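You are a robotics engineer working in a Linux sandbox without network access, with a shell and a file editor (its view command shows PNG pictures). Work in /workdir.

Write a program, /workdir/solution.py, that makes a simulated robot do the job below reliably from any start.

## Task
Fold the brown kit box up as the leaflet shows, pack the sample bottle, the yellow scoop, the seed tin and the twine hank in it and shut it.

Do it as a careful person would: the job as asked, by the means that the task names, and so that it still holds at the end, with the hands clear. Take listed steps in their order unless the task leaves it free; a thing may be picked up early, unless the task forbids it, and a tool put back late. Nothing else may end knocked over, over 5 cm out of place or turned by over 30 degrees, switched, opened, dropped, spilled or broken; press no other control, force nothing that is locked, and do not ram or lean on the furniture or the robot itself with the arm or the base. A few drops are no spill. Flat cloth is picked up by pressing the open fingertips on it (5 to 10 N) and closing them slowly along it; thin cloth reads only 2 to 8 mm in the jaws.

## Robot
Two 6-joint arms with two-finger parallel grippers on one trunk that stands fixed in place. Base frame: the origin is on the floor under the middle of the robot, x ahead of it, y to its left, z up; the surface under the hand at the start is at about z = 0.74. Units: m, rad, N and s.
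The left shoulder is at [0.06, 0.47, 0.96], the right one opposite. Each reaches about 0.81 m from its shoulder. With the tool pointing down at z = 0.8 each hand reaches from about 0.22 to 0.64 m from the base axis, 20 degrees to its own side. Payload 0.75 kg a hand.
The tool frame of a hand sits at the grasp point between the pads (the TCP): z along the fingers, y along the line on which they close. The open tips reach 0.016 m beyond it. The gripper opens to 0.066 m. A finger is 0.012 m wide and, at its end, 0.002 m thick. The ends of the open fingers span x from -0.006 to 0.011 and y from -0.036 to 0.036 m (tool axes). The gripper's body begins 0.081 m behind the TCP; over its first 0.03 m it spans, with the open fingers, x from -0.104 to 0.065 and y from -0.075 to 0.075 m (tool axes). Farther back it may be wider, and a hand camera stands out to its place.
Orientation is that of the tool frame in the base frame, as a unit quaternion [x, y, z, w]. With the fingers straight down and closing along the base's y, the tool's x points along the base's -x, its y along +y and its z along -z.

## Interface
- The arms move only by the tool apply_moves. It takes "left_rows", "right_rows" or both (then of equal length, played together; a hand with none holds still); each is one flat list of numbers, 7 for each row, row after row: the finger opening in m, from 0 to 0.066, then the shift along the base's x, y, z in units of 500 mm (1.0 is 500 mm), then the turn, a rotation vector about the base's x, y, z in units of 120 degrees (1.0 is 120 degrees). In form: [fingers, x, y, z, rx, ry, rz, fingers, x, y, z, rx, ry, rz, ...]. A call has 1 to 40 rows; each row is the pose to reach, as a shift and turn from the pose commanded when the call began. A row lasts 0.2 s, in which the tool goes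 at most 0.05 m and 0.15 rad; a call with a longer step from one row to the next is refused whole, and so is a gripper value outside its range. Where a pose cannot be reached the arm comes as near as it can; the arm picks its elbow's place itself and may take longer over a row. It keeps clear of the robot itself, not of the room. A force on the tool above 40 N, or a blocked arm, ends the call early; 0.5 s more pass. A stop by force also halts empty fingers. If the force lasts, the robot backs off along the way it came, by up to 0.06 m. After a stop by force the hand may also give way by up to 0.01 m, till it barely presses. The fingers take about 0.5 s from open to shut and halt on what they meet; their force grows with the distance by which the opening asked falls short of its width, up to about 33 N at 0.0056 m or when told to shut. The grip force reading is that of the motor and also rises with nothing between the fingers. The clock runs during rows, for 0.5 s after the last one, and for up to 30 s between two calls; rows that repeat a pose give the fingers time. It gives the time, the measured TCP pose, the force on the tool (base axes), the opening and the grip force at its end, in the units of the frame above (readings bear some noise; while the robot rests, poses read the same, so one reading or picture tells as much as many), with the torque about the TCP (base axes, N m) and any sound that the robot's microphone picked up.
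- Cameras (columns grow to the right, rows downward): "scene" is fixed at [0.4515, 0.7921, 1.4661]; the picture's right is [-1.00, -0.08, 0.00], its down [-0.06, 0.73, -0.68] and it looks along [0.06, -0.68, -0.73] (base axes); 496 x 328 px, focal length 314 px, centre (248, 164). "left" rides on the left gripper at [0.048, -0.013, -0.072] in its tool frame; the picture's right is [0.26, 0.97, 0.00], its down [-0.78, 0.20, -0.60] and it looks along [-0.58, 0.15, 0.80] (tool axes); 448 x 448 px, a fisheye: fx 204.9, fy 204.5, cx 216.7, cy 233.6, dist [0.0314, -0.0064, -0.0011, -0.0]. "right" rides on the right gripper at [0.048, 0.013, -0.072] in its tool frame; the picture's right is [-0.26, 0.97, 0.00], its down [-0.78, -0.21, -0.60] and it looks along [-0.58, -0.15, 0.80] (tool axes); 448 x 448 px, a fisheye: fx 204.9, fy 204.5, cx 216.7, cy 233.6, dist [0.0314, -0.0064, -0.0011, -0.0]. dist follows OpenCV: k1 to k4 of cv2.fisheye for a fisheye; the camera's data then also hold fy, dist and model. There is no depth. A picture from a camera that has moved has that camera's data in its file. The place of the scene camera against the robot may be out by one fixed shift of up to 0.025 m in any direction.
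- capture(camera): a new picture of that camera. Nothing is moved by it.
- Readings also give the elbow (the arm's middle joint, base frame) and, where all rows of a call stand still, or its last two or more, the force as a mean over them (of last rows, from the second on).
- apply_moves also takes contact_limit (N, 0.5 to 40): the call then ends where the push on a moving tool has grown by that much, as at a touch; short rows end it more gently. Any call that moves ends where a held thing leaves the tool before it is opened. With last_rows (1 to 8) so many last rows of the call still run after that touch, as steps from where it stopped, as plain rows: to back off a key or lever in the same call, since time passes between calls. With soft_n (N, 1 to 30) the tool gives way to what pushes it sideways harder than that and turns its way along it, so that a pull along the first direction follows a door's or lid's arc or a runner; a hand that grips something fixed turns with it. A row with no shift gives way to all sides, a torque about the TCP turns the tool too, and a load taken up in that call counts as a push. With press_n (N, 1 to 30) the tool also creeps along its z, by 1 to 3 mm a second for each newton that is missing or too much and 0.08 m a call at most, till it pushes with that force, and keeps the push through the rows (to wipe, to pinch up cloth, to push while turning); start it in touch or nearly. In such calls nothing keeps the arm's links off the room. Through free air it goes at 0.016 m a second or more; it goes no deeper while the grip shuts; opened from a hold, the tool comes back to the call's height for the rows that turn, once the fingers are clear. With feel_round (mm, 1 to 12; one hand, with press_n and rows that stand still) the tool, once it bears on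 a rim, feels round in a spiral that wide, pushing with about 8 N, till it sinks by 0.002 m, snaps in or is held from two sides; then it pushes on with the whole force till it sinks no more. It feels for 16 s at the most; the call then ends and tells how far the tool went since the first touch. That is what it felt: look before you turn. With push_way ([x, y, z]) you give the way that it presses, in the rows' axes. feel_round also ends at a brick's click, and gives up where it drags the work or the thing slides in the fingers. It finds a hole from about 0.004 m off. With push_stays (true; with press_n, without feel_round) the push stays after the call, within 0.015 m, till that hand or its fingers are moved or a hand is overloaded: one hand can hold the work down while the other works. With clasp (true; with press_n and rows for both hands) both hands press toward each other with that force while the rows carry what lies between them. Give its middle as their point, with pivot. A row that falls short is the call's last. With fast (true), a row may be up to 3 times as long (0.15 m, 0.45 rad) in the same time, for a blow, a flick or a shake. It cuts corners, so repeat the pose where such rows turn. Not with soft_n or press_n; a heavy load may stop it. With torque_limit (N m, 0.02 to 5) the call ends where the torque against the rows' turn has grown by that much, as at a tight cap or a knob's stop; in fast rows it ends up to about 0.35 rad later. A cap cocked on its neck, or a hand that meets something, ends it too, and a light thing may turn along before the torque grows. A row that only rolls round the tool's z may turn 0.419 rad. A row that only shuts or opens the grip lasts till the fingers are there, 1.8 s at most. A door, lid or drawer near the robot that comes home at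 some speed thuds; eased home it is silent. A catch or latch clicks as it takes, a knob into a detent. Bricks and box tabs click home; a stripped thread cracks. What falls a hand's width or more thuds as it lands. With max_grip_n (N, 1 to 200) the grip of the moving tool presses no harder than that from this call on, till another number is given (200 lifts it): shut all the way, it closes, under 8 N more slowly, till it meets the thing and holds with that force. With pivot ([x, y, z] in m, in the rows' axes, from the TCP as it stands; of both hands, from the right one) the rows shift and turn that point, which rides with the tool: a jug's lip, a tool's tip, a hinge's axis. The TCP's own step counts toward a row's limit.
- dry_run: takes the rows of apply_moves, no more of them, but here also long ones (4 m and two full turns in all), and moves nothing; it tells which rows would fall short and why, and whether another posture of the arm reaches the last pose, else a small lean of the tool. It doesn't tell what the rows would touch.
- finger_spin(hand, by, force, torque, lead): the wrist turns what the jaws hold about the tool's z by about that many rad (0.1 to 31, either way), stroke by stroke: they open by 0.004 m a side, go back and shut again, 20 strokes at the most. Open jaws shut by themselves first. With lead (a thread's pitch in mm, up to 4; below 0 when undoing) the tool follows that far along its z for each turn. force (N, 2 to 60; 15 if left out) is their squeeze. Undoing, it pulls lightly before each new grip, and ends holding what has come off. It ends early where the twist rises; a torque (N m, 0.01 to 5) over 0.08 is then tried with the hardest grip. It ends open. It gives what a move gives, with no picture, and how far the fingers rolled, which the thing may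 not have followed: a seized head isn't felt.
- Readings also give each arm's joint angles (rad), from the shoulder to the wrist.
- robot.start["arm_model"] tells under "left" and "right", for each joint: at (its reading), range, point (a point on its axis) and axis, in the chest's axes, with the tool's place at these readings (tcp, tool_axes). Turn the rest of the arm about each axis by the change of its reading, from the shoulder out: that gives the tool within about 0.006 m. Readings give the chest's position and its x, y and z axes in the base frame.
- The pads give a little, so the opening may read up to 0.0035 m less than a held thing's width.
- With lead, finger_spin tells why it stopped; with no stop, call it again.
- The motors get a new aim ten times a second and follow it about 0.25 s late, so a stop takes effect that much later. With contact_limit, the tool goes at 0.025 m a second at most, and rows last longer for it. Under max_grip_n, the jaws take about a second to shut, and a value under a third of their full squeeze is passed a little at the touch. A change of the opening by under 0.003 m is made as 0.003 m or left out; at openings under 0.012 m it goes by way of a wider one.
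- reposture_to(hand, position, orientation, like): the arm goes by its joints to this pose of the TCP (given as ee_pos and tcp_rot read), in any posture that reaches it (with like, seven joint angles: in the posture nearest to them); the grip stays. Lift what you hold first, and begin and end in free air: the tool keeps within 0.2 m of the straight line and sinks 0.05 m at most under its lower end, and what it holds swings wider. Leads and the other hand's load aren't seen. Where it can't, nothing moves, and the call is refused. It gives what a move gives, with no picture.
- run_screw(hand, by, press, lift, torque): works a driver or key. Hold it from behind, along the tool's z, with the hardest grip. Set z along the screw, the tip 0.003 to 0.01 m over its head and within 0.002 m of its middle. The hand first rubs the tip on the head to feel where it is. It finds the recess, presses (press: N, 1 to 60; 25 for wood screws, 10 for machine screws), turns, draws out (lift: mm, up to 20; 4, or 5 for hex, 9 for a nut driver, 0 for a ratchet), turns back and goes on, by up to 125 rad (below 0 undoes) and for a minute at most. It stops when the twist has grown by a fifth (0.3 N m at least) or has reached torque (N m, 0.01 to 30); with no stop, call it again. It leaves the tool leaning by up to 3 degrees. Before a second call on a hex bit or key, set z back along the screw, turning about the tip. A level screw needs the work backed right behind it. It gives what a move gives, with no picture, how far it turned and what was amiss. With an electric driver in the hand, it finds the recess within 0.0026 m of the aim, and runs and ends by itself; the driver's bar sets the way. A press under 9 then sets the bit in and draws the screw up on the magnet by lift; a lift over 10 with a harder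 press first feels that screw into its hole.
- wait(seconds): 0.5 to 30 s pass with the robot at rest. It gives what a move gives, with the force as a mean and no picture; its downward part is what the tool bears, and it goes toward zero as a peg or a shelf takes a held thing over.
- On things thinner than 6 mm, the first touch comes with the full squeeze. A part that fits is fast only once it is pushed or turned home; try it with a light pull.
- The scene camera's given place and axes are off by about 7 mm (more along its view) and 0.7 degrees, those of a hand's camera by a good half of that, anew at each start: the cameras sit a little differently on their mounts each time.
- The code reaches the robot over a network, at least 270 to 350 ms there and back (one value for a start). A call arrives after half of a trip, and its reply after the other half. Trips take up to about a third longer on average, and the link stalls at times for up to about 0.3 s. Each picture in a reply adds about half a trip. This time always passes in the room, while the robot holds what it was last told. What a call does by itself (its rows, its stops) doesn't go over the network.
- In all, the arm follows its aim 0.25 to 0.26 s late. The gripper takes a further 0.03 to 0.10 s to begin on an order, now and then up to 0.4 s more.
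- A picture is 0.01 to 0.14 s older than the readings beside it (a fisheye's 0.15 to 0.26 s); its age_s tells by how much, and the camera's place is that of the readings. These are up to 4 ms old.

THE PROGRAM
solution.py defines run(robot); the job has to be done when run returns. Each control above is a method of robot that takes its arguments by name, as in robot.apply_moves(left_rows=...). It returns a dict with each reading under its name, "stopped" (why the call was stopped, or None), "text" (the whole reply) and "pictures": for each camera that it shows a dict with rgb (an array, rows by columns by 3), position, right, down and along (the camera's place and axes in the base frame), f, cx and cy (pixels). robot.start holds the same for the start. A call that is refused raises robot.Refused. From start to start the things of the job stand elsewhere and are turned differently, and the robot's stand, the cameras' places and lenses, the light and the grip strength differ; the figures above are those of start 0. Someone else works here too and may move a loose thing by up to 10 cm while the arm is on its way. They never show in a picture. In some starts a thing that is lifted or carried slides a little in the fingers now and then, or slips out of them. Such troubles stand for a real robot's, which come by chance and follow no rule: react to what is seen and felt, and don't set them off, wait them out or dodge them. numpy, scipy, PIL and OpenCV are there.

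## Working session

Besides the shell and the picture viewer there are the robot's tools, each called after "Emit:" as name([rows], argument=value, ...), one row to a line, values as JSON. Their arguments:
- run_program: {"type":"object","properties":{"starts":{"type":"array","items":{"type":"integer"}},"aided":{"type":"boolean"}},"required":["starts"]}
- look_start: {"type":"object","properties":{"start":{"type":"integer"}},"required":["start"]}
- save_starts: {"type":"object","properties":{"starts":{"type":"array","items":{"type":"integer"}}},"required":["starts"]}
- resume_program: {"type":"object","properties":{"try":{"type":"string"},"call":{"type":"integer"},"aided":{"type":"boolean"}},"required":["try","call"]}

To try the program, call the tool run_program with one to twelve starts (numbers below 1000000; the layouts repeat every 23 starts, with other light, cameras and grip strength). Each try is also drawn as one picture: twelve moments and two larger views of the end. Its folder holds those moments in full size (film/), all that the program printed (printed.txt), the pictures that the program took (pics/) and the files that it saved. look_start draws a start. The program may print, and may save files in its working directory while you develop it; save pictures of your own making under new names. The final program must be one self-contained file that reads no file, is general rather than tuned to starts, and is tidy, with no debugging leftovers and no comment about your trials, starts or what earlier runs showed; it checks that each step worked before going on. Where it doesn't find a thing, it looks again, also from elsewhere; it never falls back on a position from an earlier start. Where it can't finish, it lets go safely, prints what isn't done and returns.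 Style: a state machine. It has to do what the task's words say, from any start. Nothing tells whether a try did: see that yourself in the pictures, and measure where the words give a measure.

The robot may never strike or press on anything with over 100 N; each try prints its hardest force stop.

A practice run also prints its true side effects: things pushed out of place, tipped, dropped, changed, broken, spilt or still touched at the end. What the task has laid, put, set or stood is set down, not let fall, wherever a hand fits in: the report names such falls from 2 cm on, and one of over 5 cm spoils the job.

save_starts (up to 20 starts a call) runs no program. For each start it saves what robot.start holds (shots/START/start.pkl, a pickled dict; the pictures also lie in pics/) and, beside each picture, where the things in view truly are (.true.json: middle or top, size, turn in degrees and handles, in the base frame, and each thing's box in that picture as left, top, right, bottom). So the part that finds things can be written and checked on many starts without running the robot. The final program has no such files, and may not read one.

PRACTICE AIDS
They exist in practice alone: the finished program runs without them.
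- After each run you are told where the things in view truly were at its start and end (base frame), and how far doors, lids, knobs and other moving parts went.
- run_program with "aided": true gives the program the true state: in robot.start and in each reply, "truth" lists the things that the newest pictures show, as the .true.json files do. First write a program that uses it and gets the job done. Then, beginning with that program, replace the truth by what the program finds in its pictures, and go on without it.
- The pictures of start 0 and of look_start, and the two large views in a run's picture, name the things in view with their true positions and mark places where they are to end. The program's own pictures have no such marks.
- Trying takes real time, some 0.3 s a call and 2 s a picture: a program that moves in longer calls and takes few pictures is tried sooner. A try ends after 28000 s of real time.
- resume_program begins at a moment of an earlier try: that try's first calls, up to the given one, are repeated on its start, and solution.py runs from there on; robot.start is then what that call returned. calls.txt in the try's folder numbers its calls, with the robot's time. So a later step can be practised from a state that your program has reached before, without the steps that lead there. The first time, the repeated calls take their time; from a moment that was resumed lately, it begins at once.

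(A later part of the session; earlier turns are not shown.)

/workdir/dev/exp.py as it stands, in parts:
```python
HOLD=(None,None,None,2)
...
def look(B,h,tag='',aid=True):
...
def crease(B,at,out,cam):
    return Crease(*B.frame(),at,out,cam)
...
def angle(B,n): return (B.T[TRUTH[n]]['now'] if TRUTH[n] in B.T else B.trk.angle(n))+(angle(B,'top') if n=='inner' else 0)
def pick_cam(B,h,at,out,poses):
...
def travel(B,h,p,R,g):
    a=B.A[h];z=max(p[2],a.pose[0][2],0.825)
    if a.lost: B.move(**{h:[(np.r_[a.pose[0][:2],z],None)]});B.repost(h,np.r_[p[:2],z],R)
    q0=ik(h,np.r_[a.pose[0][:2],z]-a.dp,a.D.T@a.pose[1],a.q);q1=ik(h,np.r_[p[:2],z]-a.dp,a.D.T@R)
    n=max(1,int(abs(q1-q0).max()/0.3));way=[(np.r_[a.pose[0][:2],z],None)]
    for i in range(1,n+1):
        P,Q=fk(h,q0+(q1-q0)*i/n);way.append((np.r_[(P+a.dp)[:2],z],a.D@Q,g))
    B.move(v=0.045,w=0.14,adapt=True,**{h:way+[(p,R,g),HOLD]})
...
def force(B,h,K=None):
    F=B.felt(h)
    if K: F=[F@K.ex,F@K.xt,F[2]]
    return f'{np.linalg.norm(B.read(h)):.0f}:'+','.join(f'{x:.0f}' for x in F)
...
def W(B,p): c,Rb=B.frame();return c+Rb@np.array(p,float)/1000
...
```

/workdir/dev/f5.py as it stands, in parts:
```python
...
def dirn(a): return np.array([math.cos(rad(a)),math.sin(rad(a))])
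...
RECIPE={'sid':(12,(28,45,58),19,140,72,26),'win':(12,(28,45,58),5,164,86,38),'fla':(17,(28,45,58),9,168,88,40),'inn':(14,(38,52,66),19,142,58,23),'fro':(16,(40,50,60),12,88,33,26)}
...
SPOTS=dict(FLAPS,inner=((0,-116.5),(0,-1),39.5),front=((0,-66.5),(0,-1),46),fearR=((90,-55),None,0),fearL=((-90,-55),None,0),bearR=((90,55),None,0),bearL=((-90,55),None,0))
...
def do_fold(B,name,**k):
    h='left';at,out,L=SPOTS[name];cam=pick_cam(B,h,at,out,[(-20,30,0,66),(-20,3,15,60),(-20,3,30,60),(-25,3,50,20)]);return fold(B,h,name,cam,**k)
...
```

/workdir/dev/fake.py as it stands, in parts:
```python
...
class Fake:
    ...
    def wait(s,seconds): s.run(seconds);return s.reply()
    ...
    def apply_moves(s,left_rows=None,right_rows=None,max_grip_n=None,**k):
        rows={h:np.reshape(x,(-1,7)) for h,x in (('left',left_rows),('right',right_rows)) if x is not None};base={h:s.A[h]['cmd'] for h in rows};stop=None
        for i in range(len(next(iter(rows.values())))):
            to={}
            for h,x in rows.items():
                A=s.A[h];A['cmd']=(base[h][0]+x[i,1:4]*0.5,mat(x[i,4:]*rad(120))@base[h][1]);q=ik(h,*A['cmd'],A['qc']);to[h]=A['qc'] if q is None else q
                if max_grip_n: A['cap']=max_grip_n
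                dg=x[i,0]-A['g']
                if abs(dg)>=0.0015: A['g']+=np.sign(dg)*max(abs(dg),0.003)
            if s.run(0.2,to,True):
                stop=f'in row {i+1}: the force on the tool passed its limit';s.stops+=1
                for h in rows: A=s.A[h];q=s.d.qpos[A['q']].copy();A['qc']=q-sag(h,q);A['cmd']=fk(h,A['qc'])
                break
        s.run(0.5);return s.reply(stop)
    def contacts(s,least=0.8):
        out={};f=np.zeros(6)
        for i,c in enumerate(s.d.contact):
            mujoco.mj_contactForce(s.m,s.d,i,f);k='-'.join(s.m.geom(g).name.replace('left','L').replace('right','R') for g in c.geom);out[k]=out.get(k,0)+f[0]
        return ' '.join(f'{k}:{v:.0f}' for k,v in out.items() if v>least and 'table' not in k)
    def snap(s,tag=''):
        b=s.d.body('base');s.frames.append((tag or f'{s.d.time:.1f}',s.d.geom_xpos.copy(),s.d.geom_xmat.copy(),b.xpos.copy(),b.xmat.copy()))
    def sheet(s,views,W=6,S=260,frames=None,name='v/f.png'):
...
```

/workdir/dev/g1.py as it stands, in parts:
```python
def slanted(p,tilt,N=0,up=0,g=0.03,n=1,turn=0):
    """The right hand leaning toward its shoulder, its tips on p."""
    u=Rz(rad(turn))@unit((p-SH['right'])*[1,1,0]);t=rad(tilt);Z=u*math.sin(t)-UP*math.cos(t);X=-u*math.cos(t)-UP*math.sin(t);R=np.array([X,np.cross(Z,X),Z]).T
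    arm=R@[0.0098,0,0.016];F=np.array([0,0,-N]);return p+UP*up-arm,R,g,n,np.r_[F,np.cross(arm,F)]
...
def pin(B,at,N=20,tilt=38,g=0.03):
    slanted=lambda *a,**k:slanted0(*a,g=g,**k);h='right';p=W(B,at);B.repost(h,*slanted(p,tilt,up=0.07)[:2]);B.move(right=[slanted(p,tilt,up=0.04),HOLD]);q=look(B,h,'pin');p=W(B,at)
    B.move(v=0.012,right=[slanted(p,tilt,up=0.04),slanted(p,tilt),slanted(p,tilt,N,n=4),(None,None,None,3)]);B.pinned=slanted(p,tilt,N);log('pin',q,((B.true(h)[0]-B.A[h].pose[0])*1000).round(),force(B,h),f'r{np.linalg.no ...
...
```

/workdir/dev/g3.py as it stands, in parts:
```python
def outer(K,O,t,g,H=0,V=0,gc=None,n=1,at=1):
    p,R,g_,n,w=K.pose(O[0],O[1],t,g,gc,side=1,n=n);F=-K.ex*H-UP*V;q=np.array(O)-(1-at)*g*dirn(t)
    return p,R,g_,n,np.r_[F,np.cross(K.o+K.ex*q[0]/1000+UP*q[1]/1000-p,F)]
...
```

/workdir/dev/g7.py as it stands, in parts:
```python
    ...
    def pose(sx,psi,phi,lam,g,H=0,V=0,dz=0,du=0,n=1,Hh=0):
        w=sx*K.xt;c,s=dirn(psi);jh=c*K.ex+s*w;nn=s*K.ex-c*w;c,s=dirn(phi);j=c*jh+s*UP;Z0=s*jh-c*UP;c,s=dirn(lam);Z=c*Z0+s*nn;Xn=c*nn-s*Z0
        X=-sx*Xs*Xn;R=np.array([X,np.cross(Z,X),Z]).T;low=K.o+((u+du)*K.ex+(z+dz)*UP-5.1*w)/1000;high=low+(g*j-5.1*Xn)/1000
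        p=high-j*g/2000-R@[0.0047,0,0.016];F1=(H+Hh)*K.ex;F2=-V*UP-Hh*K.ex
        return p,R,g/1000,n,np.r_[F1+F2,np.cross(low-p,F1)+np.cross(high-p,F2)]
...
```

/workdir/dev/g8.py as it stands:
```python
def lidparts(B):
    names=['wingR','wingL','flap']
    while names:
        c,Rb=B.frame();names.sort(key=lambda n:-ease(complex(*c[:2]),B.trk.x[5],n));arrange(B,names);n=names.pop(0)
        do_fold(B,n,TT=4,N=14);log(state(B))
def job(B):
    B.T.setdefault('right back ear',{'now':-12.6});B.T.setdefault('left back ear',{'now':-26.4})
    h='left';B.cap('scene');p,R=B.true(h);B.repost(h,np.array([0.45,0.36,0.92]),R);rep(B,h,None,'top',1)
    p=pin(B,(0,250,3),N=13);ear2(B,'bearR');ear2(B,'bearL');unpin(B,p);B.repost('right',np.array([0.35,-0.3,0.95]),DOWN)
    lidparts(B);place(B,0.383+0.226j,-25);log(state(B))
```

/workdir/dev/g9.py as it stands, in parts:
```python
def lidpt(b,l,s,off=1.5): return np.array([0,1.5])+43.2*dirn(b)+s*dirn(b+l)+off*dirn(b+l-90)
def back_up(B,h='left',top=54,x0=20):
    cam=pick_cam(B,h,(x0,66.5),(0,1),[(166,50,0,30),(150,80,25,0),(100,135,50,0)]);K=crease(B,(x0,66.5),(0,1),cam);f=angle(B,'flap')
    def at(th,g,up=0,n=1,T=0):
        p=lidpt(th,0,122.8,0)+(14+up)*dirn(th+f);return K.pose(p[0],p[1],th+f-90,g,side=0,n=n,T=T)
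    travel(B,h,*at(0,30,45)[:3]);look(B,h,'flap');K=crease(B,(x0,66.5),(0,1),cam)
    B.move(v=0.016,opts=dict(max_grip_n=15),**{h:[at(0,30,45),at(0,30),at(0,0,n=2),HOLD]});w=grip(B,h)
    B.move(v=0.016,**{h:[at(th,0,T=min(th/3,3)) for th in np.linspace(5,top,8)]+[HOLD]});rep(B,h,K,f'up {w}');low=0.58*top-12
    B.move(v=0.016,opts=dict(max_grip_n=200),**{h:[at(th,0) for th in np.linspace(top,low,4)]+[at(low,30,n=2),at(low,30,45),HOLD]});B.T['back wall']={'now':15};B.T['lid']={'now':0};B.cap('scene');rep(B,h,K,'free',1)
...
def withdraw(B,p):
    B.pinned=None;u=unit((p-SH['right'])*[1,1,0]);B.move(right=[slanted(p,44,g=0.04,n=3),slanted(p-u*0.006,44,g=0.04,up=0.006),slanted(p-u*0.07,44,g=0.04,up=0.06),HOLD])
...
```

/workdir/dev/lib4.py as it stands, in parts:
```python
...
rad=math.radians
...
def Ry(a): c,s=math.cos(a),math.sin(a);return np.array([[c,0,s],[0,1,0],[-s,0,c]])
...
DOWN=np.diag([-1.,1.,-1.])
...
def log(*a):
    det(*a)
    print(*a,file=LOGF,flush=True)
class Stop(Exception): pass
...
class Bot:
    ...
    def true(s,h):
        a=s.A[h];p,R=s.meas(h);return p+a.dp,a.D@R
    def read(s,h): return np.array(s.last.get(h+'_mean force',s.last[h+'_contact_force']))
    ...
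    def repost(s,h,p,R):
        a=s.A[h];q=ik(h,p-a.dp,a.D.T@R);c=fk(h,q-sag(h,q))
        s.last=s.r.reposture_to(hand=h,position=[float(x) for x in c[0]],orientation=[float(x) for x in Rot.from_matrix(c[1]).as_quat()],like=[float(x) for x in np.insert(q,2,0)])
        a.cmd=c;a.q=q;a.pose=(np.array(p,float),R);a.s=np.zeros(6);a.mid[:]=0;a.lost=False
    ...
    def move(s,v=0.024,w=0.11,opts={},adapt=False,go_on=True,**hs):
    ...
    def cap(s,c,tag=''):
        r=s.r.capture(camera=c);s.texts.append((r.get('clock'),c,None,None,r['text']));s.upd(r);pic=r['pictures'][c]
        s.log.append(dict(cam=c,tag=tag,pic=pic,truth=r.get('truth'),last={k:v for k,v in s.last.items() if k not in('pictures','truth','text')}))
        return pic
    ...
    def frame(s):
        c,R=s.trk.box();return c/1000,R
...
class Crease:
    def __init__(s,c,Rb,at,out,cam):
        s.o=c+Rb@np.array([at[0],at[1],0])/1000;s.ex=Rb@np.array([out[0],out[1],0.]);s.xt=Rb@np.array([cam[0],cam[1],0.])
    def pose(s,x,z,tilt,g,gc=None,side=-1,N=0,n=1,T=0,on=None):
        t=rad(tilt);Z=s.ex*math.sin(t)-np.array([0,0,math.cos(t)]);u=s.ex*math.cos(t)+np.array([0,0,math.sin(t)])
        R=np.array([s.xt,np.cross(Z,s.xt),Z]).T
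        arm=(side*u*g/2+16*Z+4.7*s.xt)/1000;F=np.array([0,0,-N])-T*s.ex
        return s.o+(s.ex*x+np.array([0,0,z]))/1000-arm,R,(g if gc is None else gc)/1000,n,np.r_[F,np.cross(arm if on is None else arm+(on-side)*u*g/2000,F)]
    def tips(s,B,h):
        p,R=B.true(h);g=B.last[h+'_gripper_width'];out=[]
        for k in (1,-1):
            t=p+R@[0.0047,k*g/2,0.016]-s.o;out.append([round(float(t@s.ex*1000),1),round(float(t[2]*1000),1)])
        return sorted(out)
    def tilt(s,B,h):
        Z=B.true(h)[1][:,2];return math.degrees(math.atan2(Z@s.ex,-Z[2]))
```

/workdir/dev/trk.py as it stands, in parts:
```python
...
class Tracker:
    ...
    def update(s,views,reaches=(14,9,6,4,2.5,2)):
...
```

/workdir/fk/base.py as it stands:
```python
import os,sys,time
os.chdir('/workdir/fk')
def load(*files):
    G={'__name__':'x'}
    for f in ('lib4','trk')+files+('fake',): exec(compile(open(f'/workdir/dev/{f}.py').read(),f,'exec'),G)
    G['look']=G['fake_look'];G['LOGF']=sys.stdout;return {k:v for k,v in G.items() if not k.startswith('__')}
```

```bash
cd /workdir && cat > dev/h1.py <<'E'
def corner_grip(K,b,slope,th,S,c,H=0,V=0,n=1,sq=0):
    l=180-b-slope;O=lidpt(b,l,S);I=lidpt(b,l,122.8,0)+c*dirn(b+l+th)+1.5*dirn(b+l+th-90);d=O-I;g=np.linalg.norm(d)
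    return outer(K,O,math.degrees(math.atan2(d[1],d[0])),g,H,V,gc=min(66,g-sq),n=n)
def shut(B,release,h='left',x0=-50,S=79,c=23,TH=101,HB=4,V=4):
    cam=pick_cam(B,h,(x0,66.5),(0,1),[(130,120,0,66),(130,20,0,66),(-60,120,0,66),(-40,50,-20,66),(-120,50,18,50)]);K=crease(B,(x0,66.5),(0,1),cam);b0,l0=angle(B,'back'),angle(B,'lid');C=lidpt(b0,l0,124.3);e0=min(124.3-S,C[1]-8);f0=angle(B,'flap')
    travel(B,h,*K.pose(C[0]+14,C[1]+50,0,66,side=1)[:3]);look(B,h,'lid');K=crease(B,(x0,66.5),(0,1),cam)
    def go(tag,way,cal=False,**k):
        ok=B.move(**k,**{h:way+[HOLD]});B.cap('scene',tag);rep(B,h,K,tag,cal)
        if not ok: raise Stop(tag)
    def reach(b):
        a=b+l0;P=lidpt(b,l0,122.8,0);return np.array([max(lidpt(b,l0,124.3)[0],(P+35*dirn(a+f0))[0]+1.5),P[1]])
    def corner(b):
        P=reach(b);return outer(K,(P[0],P[1]-np.interp(b+l0,[45,78],[e0,124.3-S])),0,66,2)
    def on(l,t=0,g=66,fwd=0,V=2,n=1,b=90): return outer(K,lidpt(b,l,S)-[fwd,0],t,g,2*math.cos(rad(l)),V*math.sin(rad(l)),n=n)
    def anchor(b,l):
        O=np.array(K.tips(B,h)[1]);e=O-lidpt(b,l,S);nrm=dirn(b+l-90);d=e@nrm;s=S+e@dirn(b+l);log('  anchor',round(d,1),round(s,1));return d/nrm[1]
    try:
        go('back',[outer(K,(reach(b0)[0]+8,C[1]+50),0,66),outer(K,(reach(b0)[0]+8,C[1]-e0),0,66)]+[corner(b) for b in np.linspace(b0,85,8)],v=0.02)
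        go('l45',[on(l,t,fwd=1) for l,t in ((max(l0,10),-2),(20,-6),(32,-14),(45,-26),(55,-24))],v=0.016,cal=True);K=crease(B,(x0,66.5),(0,1),cam)
        K.o=K.o+UP*np.clip(anchor(angle(B,'back'),angle(B,'lid')),-8,8)/1000;b=87
        go('bend',[corner_grip(K,b,34,th,S,c,-HB*max(0,th-f0)/(TH-f0),V) for th in np.linspace(f0-6,TH,10)],v=0.008)
        go('l20',[corner_grip(K,b,s,TH,S,c,-HB,V) for s in np.linspace(32,21,4)],v=0.008)
        go('l12',[corner_grip(K,b,s,TH,S,c,-HB,V+1) for s in np.linspace(19,11,4)],v=0.008)
        if angle(B,'lid')+angle(B,'back')<164: raise Stop()
        go('down',[outer(K,lidpt(b,180-b-s,S),t,g,0,v,n=3) for s,t,g,v in ((9,12,56,6),(5,4,60,8),(1,0,60,10))]);release()
        go('off',[outer(K,lidpt(b,180-b,S),0,60,0,0,n=3),outer(K,lidpt(b,180-b,S)+[0,12],0,60,n=3)])
    except Stop: release()
    p,R=B.true(h);B.move(**{h:[(p+UP*0.12,R),HOLD]});B.r.wait(seconds=4);B.cap('scene');B.said={};rep(B,h,None,'free')
PINX=62;OPT={}
def job(B):
    h='left';B.cap('scene');p,R=B.true(h);B.repost(h,np.array([0.45,0.36,0.92]),R);rep(B,h,None,'top',1)
    SPOTS['flap']=((30,232.5),(0,1),35);p=pin(B,(PINX,-63,46),N=14,tilt=44,g=0.03)
    if angle(B,'flap')<35: do_fold(B,'flap',TT=9,N=13)
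    back_up(B);shut(B,lambda:(withdraw(B,p),B.repost('right',np.array([0.35,-0.3,0.95]),DOWN)),**OPT)
E
cat > fk/t12.py <<'E'
from base import *
globals().update(load('exp','f5','g1','g3','g4','g5','g6','g7','g8','g9','h1'));G=do_fold.__globals__;G['DETF']=open('det.txt','w')
A=eval('dict('+(sys.argv[1] if len(sys.argv)>1 else '')+')');root=A.pop('root',3);G['OPT']=A.pop('o',{});fs=A.pop('fs',48)
for n,s in (('wingR',1),('wingL',-1)):
    P=G['PANELS'][n];G['PANELS'][n]=P[:3]+([(s*x,y) for x,y in [(96.6,113+root),(103,116+root),(115,128+root/2),(130,155),(130,214),(96.6,226.5)]][::s],)
R=Fake(c=(0.383,0.232),yaw=-25,sets={'side':88,'fear':90,'bear':83,'wing':90,'flap':fs},click=True,**A);B=Bot(R);B.said={}
rep0=rep
def rep(B,h,K,tag,cal=False):
    rep0(B,h,K,tag,cal)
    if tag[0] in 'lbd': print('     ',R.contacts(0.9));R.snap(tag)
G['rep']=rep;job(B);print(R.d.time)
R.sheet([((0,-30,70),0,0,200)],W=4,S=260)
E
cd fk; python3 t12.py | cut -c1-200
```

```text
pin (200, 0.9) [-1.  0. -0.] 12:-1,-1,14 r0.71
up (2.8, 9.3) [[92.7, 151.1], [95.4, 151.6]] 5:3,1,1 g 2.8 9.3 box 383,232,2 -24 t2 fro=90.3 top=90.5 bac=45.0 lid=10.1 fla=48.3 siR=90.0 feR=90.2 beR=87.0 siL=90.0 feL=90.2 beL=87.0 
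free [[165.8, 117.9], [193.5, 106.3]] 7:-0,0,0 g 30.0 0.0 box 383,232,0 -24 t0 fro=89.4 top=90.6 bac=18.7 fla=49.2 feR=90.0 beR=86.7 feL=90.0 beL=86.7 (200, 0.9)
back [[-51.8, 132.5], [14.2, 132.3]] 6:1,4,9 g 66.0 0.0 box 382,230,0 -24 t0 fro=90.3 bac=14.2 lid=88.4 fla=50.0 feR=90.1 beR=86.4 feL=90.1 beL=86.4 
      top-fearR:2 top-fearL:2 top-Rf1:7 top-Rf-1:7 lid-Lf1:7
l45 [[-126.7, 124.7], [-66.7, 97.6]] 7:1,-1,6 g 65.8 0.0 box 382,230,0 -24 t0 top=90.5 bac=34.4 lid=110.8 fla=49.5 beR=149.4 wiR=121.3 beL=149.4 wiL=121.3 (200, 0.9)
      top-fearR:2 top-fearL:2 top-Rf1:7 top-Rf-1:7 lid-Lf1:4 wingR-bearR:2 wingL-bearL:2
  anchor 0.1 123.3
bend [[-103.1, 93.4], [-55.5, 91.2]] 5:-0,-1,4 g 47.7 0.2 box 382,230,0 -24 t0 top=90.4 bac=30.7 lid=113.8 fla=49.1 beR=154.1 wiR=116.7 beL=154.1 wiL=116.7 
      top-fearR:3 top-fearL:3 top-Rf1:7 top-Rf-1:7 lid-Lf1:3 wingR-bearR:2 wingL-bearL:2
l20 [[-96.4, 77.9], [-49.4, 86.3]] 22:13,8,14 g 48.2 2.0 box 382,230,0 -24 t0 fro=89.9 bac=29.3 lid=115.5 fla=50.7 siR=89.9 feR=89.8 beR=156.6 wiR=114.4 siL=89.9 feL=89.8 beL=156.6 wiL=114.4 
      top-fearR:3 top-fearL:3 top-Rf1:2 top-Rf-1:20 lid-Lf1:4 flap-Lf-1:2 wingR-bearR:2 wingL-bearL:2 Lcambody-Rcambody:14
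  ! row 3: the force on the tool passed its limit 6
l12 [[-90.5, 75.0], [-45.0, 88.2]] 2:-0,-1,1 g 48.9 4.5 box 383,229,0 -24 t0 fro=90.1 top=90.1 bac=26.1 lid=116.2 fla=57.8 feR=90.4 beR=155.2 wiR=114.2 feL=90.4 beL=155.3 wiL=114.2 
      top-fearR:3 top-fearL:3 top-Rf1:4 top-Rf-1:10 lid-Lf1:6 flap-Lf-1:4 wingR-bearR:2 wingL-bearL:2
free  8:-0,0,0 g 47.6 0.0 box 371,137,0 -3 t0 fro=90.0 top=90.0 inn=90.0 bac=16.9 lid=63.0 fla=49.6 siR=90.0 feR=90.3 beR=89.2 wiR=94.0 siL=90.0 feL=90.3 beL=89.2 wiL=94.0 
53.300000000019175
```

```bash
cd /workdir && python3 - <<'E'
s=open('dev/lib4.py').read()
s=s.replace("s.xt=Rb@np.array([cam[0],cam[1],0.])\n","s.xt=Rb@np.array([cam[0],cam[1],0.]);s.lean=0\n")
s=s.replace("""        R=np.array([s.xt,np.cross(Z,s.xt),Z]).T
        arm=(side*u*g/2+16*Z+4.7*s.xt)/1000;""","""        R=np.array([s.xt,np.cross(Z,s.xt),Z]).T@Ry(-rad(s.lean))
        arm=(side*u*g/2+R@[4.7+np.clip(s.lean,-5,5),0,16])/1000;""")
s=s.replace("t=p+R@[0.0047,k*g/2,0.016]-s.o","t=p+R@[0.0047+np.clip(s.lean,-5,5)/1000,k*g/2,0.016]-s.o")
open('dev/lib4.py','w').write(s)
s=open('dev/h1.py').read()
a=s.index("    def reach(b):");b=s.index("    def on(l,")
s=s[:a]+"""    def corner(b,out=0,up=0):
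        t=min(0,b+l0+f0-100);e=np.interp(b+l0,[45,78],[124.3-S+6,124.3-S]);return outer(K,lidpt(b,l0,124.3)+(e-up)*dirn(t-90)+out*dirn(t),t,66,2*(out==0))
"""+s[b:]
s=s.replace("[outer(K,(reach(b0)[0]+8,C[1]+50),0,66),outer(K,(reach(b0)[0]+8,C[1]-e0),0,66)]","[corner(b0,12,95),corner(b0,12)]")
s=s.replace("cal=True);K=crease(B,(x0,66.5),(0,1),cam)","cal=True);K=crease(B,(x0,66.5),(0,1),cam);K.lean=LEAN")
s=s.replace("look(B,h,'lid');K=crease(B,(x0,66.5),(0,1),cam)","look(B,h,'lid');K=crease(B,(x0,66.5),(0,1),cam)")
s=s.replace("go('l45',[on(l,t,fwd=1) for l,t in ((max(l0,10),-2),(20,-6),(32,-14),(45,-26),(55,-24))]","go('l45',[leaned(a,on,l,t,fwd=1) for l,t,a in ((max(l0,10),-2,0),(20,-6,4),(32,-14,9),(45,-26,14),(55,-24,LEAN))]")
s=s.replace("    def anchor(","    def leaned(a,f,*x,**k): K.lean=a;return f(*x,**k)\n    def anchor(")
s=s.replace("HB=4,V=4):","HB=4,V=4,LEAN=16):").replace("back_up(B);","back_up(B,top=84);")
open('dev/h1.py','w').write(s)
E
cd fk; python3 t12.py | cut -c1-200
```

```text
pin (200, 0.9) [-1.  0. -0.] 12:-1,-1,14 r0.71
up (2.8, 9.3) [[4.2, 177.6], [6.3, 179.5]] 5:2,0,1 g 2.8 9.3 box 383,232,2 -24 t1 fro=90.3 top=90.6 bac=76.3 lid=10.1 fla=47.2 siR=90.0 feR=90.2 beR=89.0 siL=90.0 feL=90.2 beL=89.0 
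free [[123.6, 162.1], [153.5, 159.4]] 8:-0,0,0 g 30.0 0.0 box 382,231,0 -24 t0 fro=89.7 bac=37.2 fla=49.2 beR=87.8 beL=87.8 (200, 0.9)
back [[-51.3, 123.7], [14.7, 123.6]] 5:2,0,-1 g 66.0 0.0 box 382,232,2 -24 t2 fro=90.3 top=90.7 bac=76.2 lid=9.2 fla=48.6 beR=89.0 feL=90.3 beL=89.0 
      top-fearR:2 top-fearL:2 top-Rf1:9 top-Rf-1:6 lid-Lf1:2
  ! row 8: the force on the tool passed its limit 11
l45 [[-87.3, 141.3], [-26.1, 116.6]] 4:4,3,2 g 66.0 0.0 box 382,230,0 -24 t0 top=90.6 bac=89.5 lid=20.0 fla=44.7 beR=89.7 feL=90.2 beL=89.7 (200, 0.9)
      top-fearR:2 top-fearL:2 top-Rf1:7 top-Rf-1:7 lid-Lf1:3
free  8:-0,0,0 g 66.0 0.0 box 371,89,0 3 t0 fro=90.0 top=90.0 inn=90.0 bac=44.7 lid=9.0 fla=47.7 siR=90.0 feR=90.1 beR=87.4 wiR=90.0 siL=90.0 feL=90.1 beL=87.4 wiL=90.0 
48.20000000001294
```

```bash
cd /workdir && sed -i "s/stop=f'in row {i+1}: the force on the tool passed its limit';s.stops+=1/stop=f'in row {i+1}: the force on the tool passed its limit';s.stops+=1;print('   STOP',s.contacts(),[s.wrench(h)[:3].round() for h in rows],s.d.qpos[s.A['left']['q']].round(2))/" dev/fake.py; cd fk; python3 t12.py | grep -A1 STOP | cut -c1-200
```

```text
   STOP top-fearR:2 top-fearL:2 top-Rf1:6 top-Rf-1:7 back-bearR:10 back-bearL:11 lid-Lf1:94 flap-Lf-1:82 [array([-5., 27., 40.])] [ 0.42  0.03  2.24  0.61  0.7  -0.38]
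  ! row 8: the force on the tool passed its limit 11
```

```bash
cd /workdir && python3 - <<'E'
s=open('dev/h1.py').read()
s=s.replace("[124.3-S+6,124.3-S]","[124.3-S1+6,124.3-S1]").replace("LEAN=16)","LEAN=16,S1=91)")
s=s.replace("def on(l,t=0,g=66,fwd=0,V=2,n=1,b=90): return outer(K,lidpt(b,l,S)","def on(l,t=0,g=66,fwd=0,V=2,n=1,b=90,S=S1): return outer(K,lidpt(b,l,S)")
s=s.replace("(45,-26,14),(55,-24,LEAN))]","(45,-26,14),(55,-27,LEAN))]+[on(56,-24,S=S)]")
open('dev/h1.py','w').write(s)
E
cd fk; python3 t12.py | tail -n +6| cut -c1-200
```

```text
l45 [[-127.2, 120.1], [-67.2, 93.0]] 5:0,1,3 g 65.9 0.0 box 382,231,0 -24 t0 fro=89.2 top=90.6 bac=89.8 lid=55.5 fla=48.5 feR=89.7 beR=89.7 feL=89.7 beL=89.7 (200, 0.9)
      top-Rf1:6 top-Rf-1:7 lid-Lf1:3
  anchor -0.0 82.7
bend [[-112.8, 94.7], [-64.6, 91.7]] 7:-5,1,5 g 48.3 2.3 box 383,231,0 -24 t0 fro=89.5 bac=79.0 lid=69.3 fla=74.7 siR=90.1 feR=90.0 beR=89.1 wiR=89.9 siL=90.1 feL=90.0 beL=89.1 wiL=89.9 
      top-Rf1:6 top-Rf-1:7 flap-Lf-1:6 wingR-bearR:4 wingL-bearL:4
l20 [[-120.1, 72.8], [-72.5, 80.3]] 13:-2,6,10 g 48.2 2.1 box 383,232,0 -24 t0 fro=89.4 bac=82.5 lid=74.0 fla=82.8 siR=91.2 beR=89.5 wiR=93.2 siL=91.2 beL=89.5 wiL=93.2 
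      top-Rf1:2 top-Rf-1:14 lid-Lf1:1 flap-Lf-1:6 flap-Rf1:1 wingR-bearR:4 wingL-bearL:4
l12 [[-120.0, 59.5], [-73.8, 75.1]] 25:1,13,20 g 48.9 4.2 box 384,232,0 -24 t0 fro=88.9 top=90.5 bac=83.2 lid=76.8 fla=91.5 feR=89.9 wiR=92.7 feL=89.9 wiL=92.7 
      top-Rf1:6 top-Rf-1:19 lid-Lf1:12 flap-Lf-1:5 flap-Rf1:7 wingR-bearR:6 wingL-bearL:6 Lcambody-Rcambody:12
free  8:1,1,0 g 47.6 0.1 box 382,229,30 -25 t27 fro=90.0 top=90.0 inn=90.0 bac=54.8 lid=47.9 fla=49.2 siR=90.5 feR=89.9 beR=88.0 wiR=91.5 siL=90.5 feL=89.9 beL=88.0 wiL=91.5 
54.80000000002101
```

View /workdir/v/f.png

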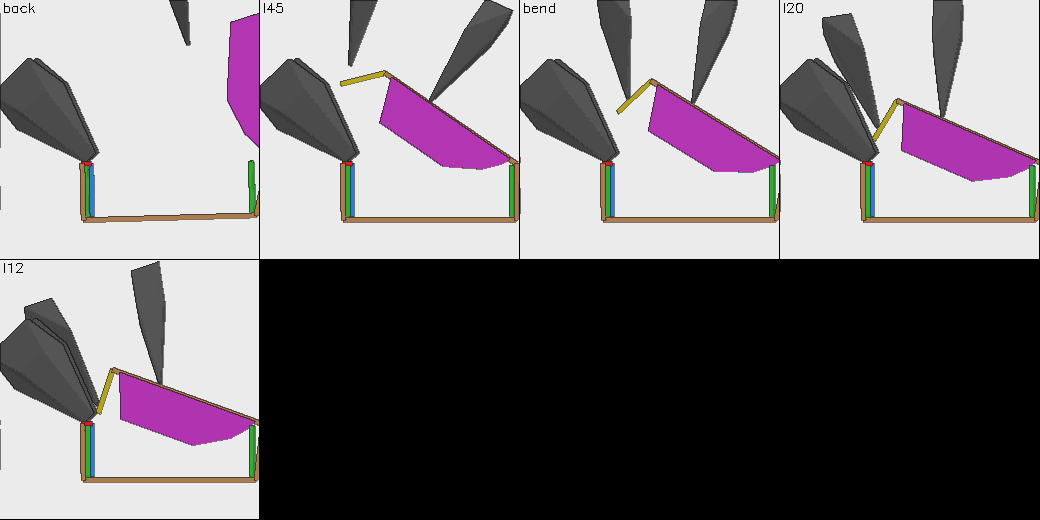

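```bash
cd /workdir && cat > dev/h1.py <<'E'
def poke(B,x,P,H=0,V=0,n=1,tilt=44):
    """The right hand's upper tip corners at P (from the back hinge), pushing backward."""
    c,Rb=B.frame();u=Rb[:,1];t=rad(tilt);Z=u*math.sin(t)-UP*math.cos(t);X=-u*math.cos(t)-UP*math.sin(t);R=np.array([X,np.cross(Z,X),Z]).T
    arm=R@[-0.0004,0,0.016];F=u*H-UP*V;return W(B,(x,66.5+P[0],P[1]))-arm,R,0.03,n,np.r_[F,np.cross(arm,F)]
def flappt(b,slope,th,c): l=180-b-slope;return lidpt(b,l,122.8,0)+c*dirn(b+l+th)+1.5*dirn(b+l+th-90)
def shut(B,p,h='left',x0=-25,S=91,c=23,Y=-52.5,N=18,FW=7,dz=0):
    cam=pick_cam(B,h,(x0,66.5),(0,1),[(130,120,0,66),(130,20,0,66),(-60,120,0,66),(-40,50,-30,66),(-60,50,0,50)]);K=crease(B,(x0,66.5),(0,1),cam);b0,l0=angle(B,'back'),angle(B,'lid');f0=angle(B,'flap')
    def go(tag,way,right=None,cal=False,**k):
        ok=B.move(**k,**({h:way+[HOLD]} if way else {}),**({'right':right+[HOLD]} if right else {}));B.cap('scene',tag);rep(B,h,K,tag,cal)
        if right: q,R=B.true('right');c_,Rb=B.frame();log('    right',(Rb.T@(q+R@[-0.0004,0,0.016]-c_)*1000).round(1),force(B,'right'))
        if not ok: raise Stop(tag)
    def corner(b,out=0,up=0):
        t=min(0,b+l0+f0-100);e=np.interp(b+l0,[45,78],[124.3-S+6,124.3-S]);return outer(K,lidpt(b,l0,124.3)+(e-up)*dirn(t-90)+out*dirn(t),t,66,2*(out==0))
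    def on(l,t=0,s=S,V=2,n=1): return outer(K,lidpt(90,l,s)-[1,0],t,66,2*math.cos(rad(l)),V*math.sin(rad(l)),n=n)
    def flat(slope,V,H=0,n=1,up=0): return outer(K,lidpt(90,90-slope,8)+[0,up],-slope,66,H,V,n=n,at=1-min(1,np.interp(slope,[12,22],[11,4])/max(V,1)))
    travel(B,h,*corner(b0,12,85)[:3]);look(B,h,'lid');K=crease(B,(x0,66.5),(0,1),cam)
    try:
        go('back',[corner(b0,12,85),corner(b0,12)]+[corner(b) for b in np.linspace(b0,85,6)],v=0.02)
        go('l45',[on(l,t) for l,t in ((max(l0,10),-2),(20,-6),(32,-14),(45,-26),(56,-28))]+[on(56,-30,52,4),on(56,-34,40,4),flat(34,5),flat(34,N,FW,4)],v=0.016,cal=True);K=crease(B,(x0,66.5),(0,1),cam)
        e=np.array(K.tips(B,h)[1])-lidpt(90,56,8);nrm=dirn(56);log('   e',e.round(1),round(K.tilt(B,h),1));K.o=K.o+UP*np.clip(e@nrm/nrm[1],-6,6)/1000
        q,R=B.true('right');up=(q+R@[0.0098,0,0.016])[2]*1000-786;log('   up',up);up=np.array([0,np.clip(up,-6,6)+dz]);B.pinned=None;b=87;at=lambda P,*a,**k:poke(B,-10,P+up,*a,**k)
        go('away',None,[slanted(p,44,n=3),slanted(p,44,up=0.004),poke(B,PINX,(-165,66)),at(np.array([-165,102]))])
        go('l24',[flat(24,N,FW,4)],[at(flappt(b,24,f0,c)+[-5,12])],v=0.016);look(B,'right','flap')
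        th1=min(np.arange(85,115.),key=lambda th:abs(flappt(b,22,th,c)[0]+66.5-Y))
        go('bend',[flat(22,N,FW+3,8)],[at(flappt(b,np.interp(th,[f0,th1],[24,22]),th,c),10*max(0,th-f0)/(th1-f0),2) for th in np.linspace(f0-5,th1,9)],v=0.008)
        P=flappt(b,22,th1,c)
        go('l13',[flat(11,N+2,FW+3,6)],[at(np.array([P[0],54]),10,3,6)],v=0.008)
        go('down',[flat(9,N+2,FW,2),flat(0,N+2,FW,6)],[at(np.array([P[0]-4,55]),n=3),at(np.array([P[0]-50,95]))])
        go('off',[flat(0,0,0,4),flat(0,0,0,3,12)])
    except Stop: pass
    B.repost('right',np.array([0.35,-0.3,0.95]),DOWN);q,R=B.true(h);B.move(**{h:[(q+UP*0.12,R),HOLD]});B.r.wait(seconds=4);B.cap('scene');B.said={};rep(B,h,None,'free')
PINX=50;OPT={}
def job(B):
    h='left';B.cap('scene');p,R=B.true(h);B.repost(h,np.array([0.45,0.36,0.92]),R);rep(B,h,None,'top',1)
    SPOTS['flap']=((30,232.5),(0,1),35);p=pin(B,(PINX,-63,46),N=14,tilt=44,g=0.03)
    if angle(B,'flap')<35: do_fold(B,'flap',TT=9,N=13)
    back_up(B,top=84);shut(B,p,**OPT)
E
cd fk; sed -i "s/if tag\[0\] in 'lbd'/if tag[0] in 'lbdo' and tag!='back'/" t12.py; python3 t12.py | tail -n +5| cut -c1-200
```

```text
l45 [[-66.8, 92.2], [-13.1, 55.6]] 20:3,-0,21 g 65.0 0.0 box 382,231,0 -24 t0 fro=89.6 bac=82.3 lid=70.9 beR=89.3 wiR=89.9 beL=89.3 wiL=89.9 (200, 0.9)
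      top-Rf1:6 top-Rf-1:8 lid-Lf1:16 flap-Rf1:1
   e [-7.1  5.2] -34.3
   up -0.12534043716209453
away [[-67.4, 90.7], [-13.7, 54.1]] 19:2,-1,20 g 65.0 0.0 box 382,231,0 -24 t0 fro=89.9 top=90.0 bac=84.9 lid=70.5 beR=89.5 wiR=90.0 beL=89.5 wiL=90.0 
    right [-11.4 -98.3 102.9] 7:-0,0,0
l24 [[-76.9, 76.2], [-17.7, 49.1]] 15:1,-4,15 g 65.2 0.0 box 382,231,0 -24 t0 fro=90.0 bac=88.1 lid=83.5 fla=48.6 beR=89.6 beL=89.6 
      lid-Lf1:14
    right [-12.2 -70.   97.6] 21:-0,1,-0
bend [[-80.0, 73.6], [-19.7, 48.3]] 15:3,-6,15 g 65.4 0.0 box 382,231,0 -24 t0 bac=90.3 lid=83.6 fla=48.3 beR=90.1 beL=90.1 
      back-bearR:1 back-bearL:1 lid-Lf1:16
    right [-11.  -48.5  74.1] 7:-1,-1,-0
l13 [[-83.4, 60.8], [-18.9, 47.7]] 17:3,-0,18 g 65.8 0.0 box 382,231,0 -24 t0 fro=90.3 bac=88.9 lid=85.7 fla=42.6 feR=90.3 beR=89.7 feL=90.3 beL=89.7 
      top-flap:4 top-fearR:1 top-fearL:1 lid-Lf1:19 lid-Rf-1:5
    right [-11.  -47.9  64.9] 8:-3,-6,4
down [[-85.8, 50.5], [-20.0, 49.1]] 24:2,3,23 g 65.8 0.0 box 382,231,0 -24 t0 fro=90.4 bac=90.4 lid=86.4 fla=26.6 feR=90.4 beR=90.1 feL=90.4 beL=90.1 
      front-fearR:2 front-fearL:2 top-flap:13 top-fearR:2 top-fearL:2 back-bearR:3 back-bearL:3 lid-Lf-1:21
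    right [ -10.1 -102.4   95.6] 20:-0,-1,0
off [[-77.4, 61.9], [-11.4, 61.6]] 6:-1,1,3 g 66.0 0.0 box 382,232,0 -24 t0 fro=90.1 top=89.9 bac=85.3 lid=83.6 fla=38.4 beR=89.5 beL=89.5 
      lid-Lf-1:2
free  8:-0,0,0 g 66.0 0.0 box 353,148,0 -14 t0 fro=90.0 top=90.0 inn=90.0 bac=47.0 lid=46.8 fla=39.3 siR=90.0 feR=90.3 beR=87.6 wiR=90.0 siL=90.0 feL=90.3 beL=87.6 wiL=90.0 
62.60000000003054
```

```bash
cd /workdir && python3 - <<'E'
s=open('dev/h1.py').read()
a=s.index("    def flat(");b=s.index("    travel(B,h,*corner")
s=s[:a]+"""    def flat(slope,s,V,t=None,n=1,up=0,b=86): t=t or -slope;return outer(K,lidpt(b,180-b-slope,s)+66*dirn(t)+[0,up],t,66,0,V,n=n,at=0)
    def clasp(slope,H,V=4,n=1,b=86,out=0,up=0):
        A=np.array([0,1.5])+32*dirn(b)+1.5*dirn(b-90);P=min((lidpt(b,180-b-slope,s) for s in np.arange(40,70,0.1)),key=lambda P:abs(np.linalg.norm(P-A)-66));d=A-P
        p,R,g,n,w=outer(K,A+[out,up],math.degrees(math.atan2(d[1],d[0])),66,H,0,n=n);return p,R,g,n,w+outer(K,A+[out,up],math.degrees(math.atan2(d[1],d[0])),66,0,V,at=0)[4]
"""+s[b:]
a=s.index("        go('l45'");b=s.index("    except Stop")
s=s[:a]+"""        go('l45',[on(l,t) for l,t in ((max(l0,10),-2),(20,-6),(32,-14),(45,-26),(54,-29))]+[on(54,-35,52,3),flat(35,100,3),flat(35,52,5),clasp(35,0,out=6),clasp(35,2,n=2)],v=0.016,cal=True);K=crease(B,(x0,66.5),(0,1),cam)
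        q,R=B.true('right');up=(q+R@[0.0098,0,0.016])[2]*1000-786;log('   up',up);up=np.array([0,np.clip(up,-6,6)+dz]);B.pinned=None;at=lambda P,*a,**k:poke(B,-15,P+up,*a,**k)
        go('away',None,[slanted(p,44,n=3),slanted(p,44,up=0.004),poke(B,PINX,(-165,66)),at(np.array([-165,102]))])
        go('l24',[clasp(24,2,n=4)],[at(flappt(86,24,f0,c)+[-8,16])],v=0.016);look(B,'right','flap');b=angle(B,'back');s0=180-b-angle(B,'lid');A0=K.tips(B,h)[1]
        th1=min(np.arange(80,115.),key=lambda th:abs(flappt(b,21,th,c)[0]+66.5-Y));ths=np.linspace(f0-5,th1,9);f=lambda th:max(0,th-f0)/(th1-f0)
        go('bend',[clasp(24-3*f(th),2+(FW-2)*f(th),3) for th in ths],[at(flappt(b,s0+(21-s0)*f(th),th,c),9*f(th),2) for th in ths],v=0.02)
        P=flappt(b,21,th1,c)+[K.tips(B,h)[1][0]-A0[0],0];log('   slid',K.tips(B,h)[1][0]-A0[0],th1)
        go('l13',[clasp(21,FW,n=2),clasp(11,FW,6,6)],[at(P,9,2,2),at(np.array([P[0],54]),9,3,6)],v=0.008)
        go('down',[clasp(9,3,8,2),clasp(0,3,11,6)],[at(np.array([P[0]-4,55]),n=3),at(np.array([P[0]-50,95]))])
        go('off',[clasp(0,0,0,4),clasp(0,0,0,3,out=5,up=10)])
"""+s[b:]
open('dev/h1.py','w').write(s)
E
cd fk; python3 t12.py | tail -n +5| cut -c1-200
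```

```text
l45 [[-43.1, 79.5], [4.6, 33.9]] 4:2,2,5 g 66.0 0.0 box 382,231,0 -24 t0 fro=89.7 top=90.6 bac=87.4 lid=56.2 fla=48.4 feR=90.1 beR=89.6 feL=90.1 beL=89.6 (200, 0.9)
      top-Rf1:6 top-Rf-1:8 lid-Lf-1:3
   up -0.1320538645762781
away [[-43.1, 79.5], [4.5, 33.9]] 4:1,2,5 g 66.0 0.0 box 382,231,0 -24 t0 fro=89.9 top=90.0 bac=87.6 lid=56.0 fla=48.3 
    right [-16.2 -98.4 102.8] 7:-0,0,0
l24 [[-51.1, 70.6], [3.6, 33.6]] 6:2,-0,4 g 66.0 0.0 box 382,231,0 -24 t0 fro=90.0 bac=90.3 lid=64.1 beR=90.1 beL=90.1 
      lid-Lf-1:4
    right [-17.2 -72.3 101.5] 21:-0,1,0
bend [[-51.9, 66.9], [4.6, 32.7]] 10:8,0,2 g 66.0 0.0 box 382,231,0 -24 t0 bac=83.4 lid=76.3 fla=91.4 beR=89.4 beL=89.4 
      back-Lf1:7 lid-Lf-1:3 flap-Rf1:3 flap-Rf-1:5 wingR-bearR:2 wingL-bearL:2
    right [-16.9 -53.7  63. ] 16:-5,-9,2
   slid 0.9999999999999996 104.0
l13 [[-55.6, 62.7], [5.0, 38.3]] 13:9,3,12 g 65.4 0.0 box 382,231,0 -24 t0 fro=90.3 top=90.4 bac=84.4 lid=79.9 fla=95.4 wiR=89.9 wiL=89.9 
      front-fearR:1 front-fearL:1 top-fearR:2 top-fearL:2 top-Rf1:1 top-Rf-1:5 lid-Lf-1:11 flap-Rf1:4 flap-Rf-1:6 wingR-bearR:1 wingL-bearL:1
    right [-16.8 -53.5  52.9] 14:-5,-11,5
down [[-61.1, 47.0], [3.5, 34.3]] 9:3,2,11 g 65.8 0.0 box 382,231,0 -24 t0 fro=89.3 top=90.7 inn=90.5 bac=86.7 lid=92.6 fla=84.7 siR=90.1 feR=89.7 beR=89.6 wiR=89.8 siL=90.1 feL=89.7 beL=89.6 wiL=89.8
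      inner-flap:5 inner-fearR:2 inner-fearL:2 lid-Lf-1:4 wingR-bearR:2 wingL-bearL:2
    right [ -15.3 -101.6   95.6] 20:-0,-1,0
off [[-56.0, 56.6], [8.8, 43.9]] 9:0,-0,0 g 66.0 0.0 box 382,231,0 -24 t0 top=90.6 inn=90.6 bac=86.6 
      inner-flap:5 inner-fearR:2 inner-fearL:2 wingR-bearR:3 wingL-bearL:3
free  8:-0,0,0 g 66.0 0.0 box 382,231,0 -24 t0 fro=89.2 top=90.6 inn=90.6 bac=86.5 lid=92.0 fla=85.2 siR=90.0 feR=89.7 beR=89.5 wiR=89.6 siL=90.0 feL=89.7 beL=89.5 wiL=89.6 
63.00000000003103
```

```bash
cd /workdir && sed -i 's/S=91,c=23,/S=91,c=20,/' dev/h1.py && cat > dev/x2.py <<'E'
job0=job
def job(B):
    RECIPE['fla']=(17,(28,45,58),9,94,38,40)
    for n,a in (('lid flap',2),('right lid wing',87.9),('left lid wing',90),('right back ear',84),('left back ear',82)): B.T.setdefault(n,{'now':a})
    job0(B)
E
cd fk; for o in "M=1.6" "M=1.0,mut=0.5,mu=0.45" "root=0"; do python3 t12.py $o | grep -E "^(bend|l13|free|  !)" | tail -3| cut -c1-130; done; cd ..; bash mk.sh dev/lib4.py dev/trk.py dev/exp.py dev/f5.py dev/g1.py dev/g3.py dev/g4.py dev/g5.py dev/g6.py dev/g7.py dev/g8.py dev/g9.py dev/h1.py dev/x2.py
```

```text
free [[123.6, 162.1], [153.5, 159.4]] 8:-0,0,0 g 30.0 0.0 box 383,231,0 -24 t0 fro=89.5 bac=36.5 fla=49.5 feR=89.9 beR=87.7 feL=89
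  ! row 10: the force on the tool passed its limit 22
free  8:-0,0,0 g 66.0 0.0 box 376,217,38 -24 t35 fro=89.9 top=90.0 inn=90.0 bac=50.5 lid=19.0 fla=49.7 siR=90.0 feR=89.9 beR=87.7 
bend [[-53.5, 66.1], [2.8, 31.8]] 9:7,0,2 g 66.0 0.0 box 381,229,0 -24 t0 bac=83.5 lid=76.8 fla=87.4 beR=89.4 wiR=89.9 feL=90.1 be
l13 [[-58.0, 60.0], [3.2, 35.3]] 10:7,2,8 g 66.0 0.0 box 382,230,0 -24 t0 fro=90.3 top=90.2 bac=84.9 lid=82.2 fla=92.2 siR=90.1 fe
free  8:-0,0,0 g 66.0 0.0 box 381,230,0 -24 t0 fro=89.8 top=90.6 inn=90.7 bac=87.0 lid=95.6 fla=81.5 siR=90.9 feR=89.8 beR=89.6 wi
bend [[-53.5, 69.5], [2.4, 35.3]] 9:7,0,4 g 65.6 0.0 box 381,229,0 -24 t0 bac=88.4 lid=67.7 fla=97.9 beR=89.7 beL=89.7 
l13 [[-56.6, 66.2], [4.2, 41.5]] 15:9,4,15 g 65.6 0.0 box 382,229,0 -24 t0 fro=90.4 bac=88.9 lid=71.2 fla=92.6 feR=90.2 feL=90.2 
free  8:-0,0,0 g 66.0 0.0 box 352,145,0 -17 t0 fro=90.0 top=90.0 inn=90.0 bac=46.9 lid=44.2 fla=50.2 siR=90.0 feR=90.0 beR=87.6 wi
```

Emit:
resume_program(try="056_start0", call=436, aided=true)

```text
start 0: the program ran to its end; ended at 951 s after 67 calls; force stops 1, the hardest at 43 N; side effects: none; picture: runs/062_start0/film.png
truly, at the start (base frame, m): brown kit box middle [0.47, 0.252, 0.741], turned -11.0 degrees; sample bottle middle [0.573, -0.021, 0.759], turned -90.0 degrees; brown kit box inside top [0.47, 0.254, 0.743], turned -11.0 degrees; yellow scoop middle [0.574, -0.127, 0.759], turned -90.0 degrees; seed tin middle [0.488, -0.013, 0.759], turned -90.0 degrees; twine hank middle [0.489, -0.123, 0.759], turned -90.0 degrees; brown kit box left front ear middle [0.332, 0.187, 0.741], turned to -0.0 degrees (shut 90.0, open 0.0); brown kit box left side middle [0.349, 0.276, 0.741], turned to 0.0 degrees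 (shut 90.0, open 0.0); brown kit box wall top middle [0.448, 0.141, 0.741], turned to -0.0 degrees (shut 90.0, open 0.0); brown kit box inner wall middle [0.444, 0.117, 0.741], turned to -0.0 degrees (shut 90.0, open 0.0); brown kit box front wall middle [0.453, 0.166, 0.741], turned to -0.0 degrees (shut 90.0, open 0.0); goods board middle [0.528, -0.068, 0.748], turned -90.0 degrees; brown kit box left back ear middle [0.366, 0.362, 0.741], turned to 0.0 degrees (shut 90.0, open 0.0); brown kit box back wall middle [0.487, 0.339, 0.741], turned to -0.0 degrees (shut 90.0, open 0.0); brown kit box right front ear middle [0.574, 0.14, 0.741], turned to -0.0 degrees (shut 90.0, open 0.0); brown kit box right side middle [0.591, 0.229, 0.741], turned to 0.0 degrees (shut 90.0, open 0.0)
truly, at the end (base frame, m): brown kit box middle [0.385, 0.217, 0.741], turned -18.0 degrees; sample bottle middle [0.573, -0.021, 0.759], turned -90.0 degrees; yellow scoop middle [0.574, -0.127, 0.759], turned -90.0 degrees; seed tin middle [0.488, -0.013, 0.759], turned -90.0 degrees; twine hank middle [0.489, -0.123, 0.759], turned -90.0 degrees; brown kit box lid flap middle [0.4, 0.265, 0.905], turned to 37.5 degrees (shut 90.0, open 0.0); brown kit box lid middle [0.409, 0.292, 0.835], turned to 52.1 degrees (shut 90.0, open 0.0); brown kit box left lid wing middle [0.312, 0.306, 0.834], turned to 89.5 degrees (shut 90.0, open 0.0); brown kit box wall top middle [0.365, 0.157, 0.785], turned to 84.4 degrees (shut 90.0, open 0.0); brown kit box left side middle [0.288, 0.249, 0.763], turned to 89.0 degrees (shut 90.0, open 0.0); brown kit box inner wall middle [0.366, 0.161, 0.764], turned to 94.6 degrees (shut 90.0, open 0.0); brown kit box front wall middle [0.364, 0.154, 0.763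], turned to 89.3 degrees (shut 90.0, open 0.0); brown kit box right side middle [0.482, 0.186, 0.763], turned to 88.9 degrees (shut 90.0, open 0.0); brown kit box left front ear middle [0.294, 0.18, 0.763], turned to 89.5 degrees (shut 90.0, open 0.0); goods board middle [0.528, -0.068, 0.748], turned -90.0 degrees; red tray middle [0.714, -0.39, 0.752], turned -90.0 degrees
truly, parts that move: brown kit box left front ear turns from 90 (shut) to 0 (open) degrees: -0 at the start, -0 to 90 on the way, 89.5 at the end; brown kit box left side turns from 90 (shut) to 0 (open) degrees: 0 at the start, 0 to 89.4 on the way, 89 at the end; brown kit box wall top turns from 90 (shut) to 0 (open) degrees: -0 at the start, -0 to 85 on the way, 84.4 at the end; brown kit box inner wall turns from 90 (shut) to 0 (open) degrees: -0 at the start, -0 to 94.6 on the way, 94.6 at the end; brown kit box front wall turns from 90 (shut) to 0 (open) degrees: -0 at the start, -0 to 90.6 on the way, 89.3 at the end; brown kit box left back ear turns from 90 (shut) to 0 (open) degrees: 0 at the start, 0 to 90.2 on the way, 86.1 at the end; brown kit box back wall turns from 90 (shut) to 0 (open) degrees: -0 at the start, -0.3 to 90.6 on the way, 52 at the end; brown kit box right front ear turns from 90 (shut) to 0 (open) degrees: -0 at the start, -0 to 89.5 on the way, 89.5 at the end
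```

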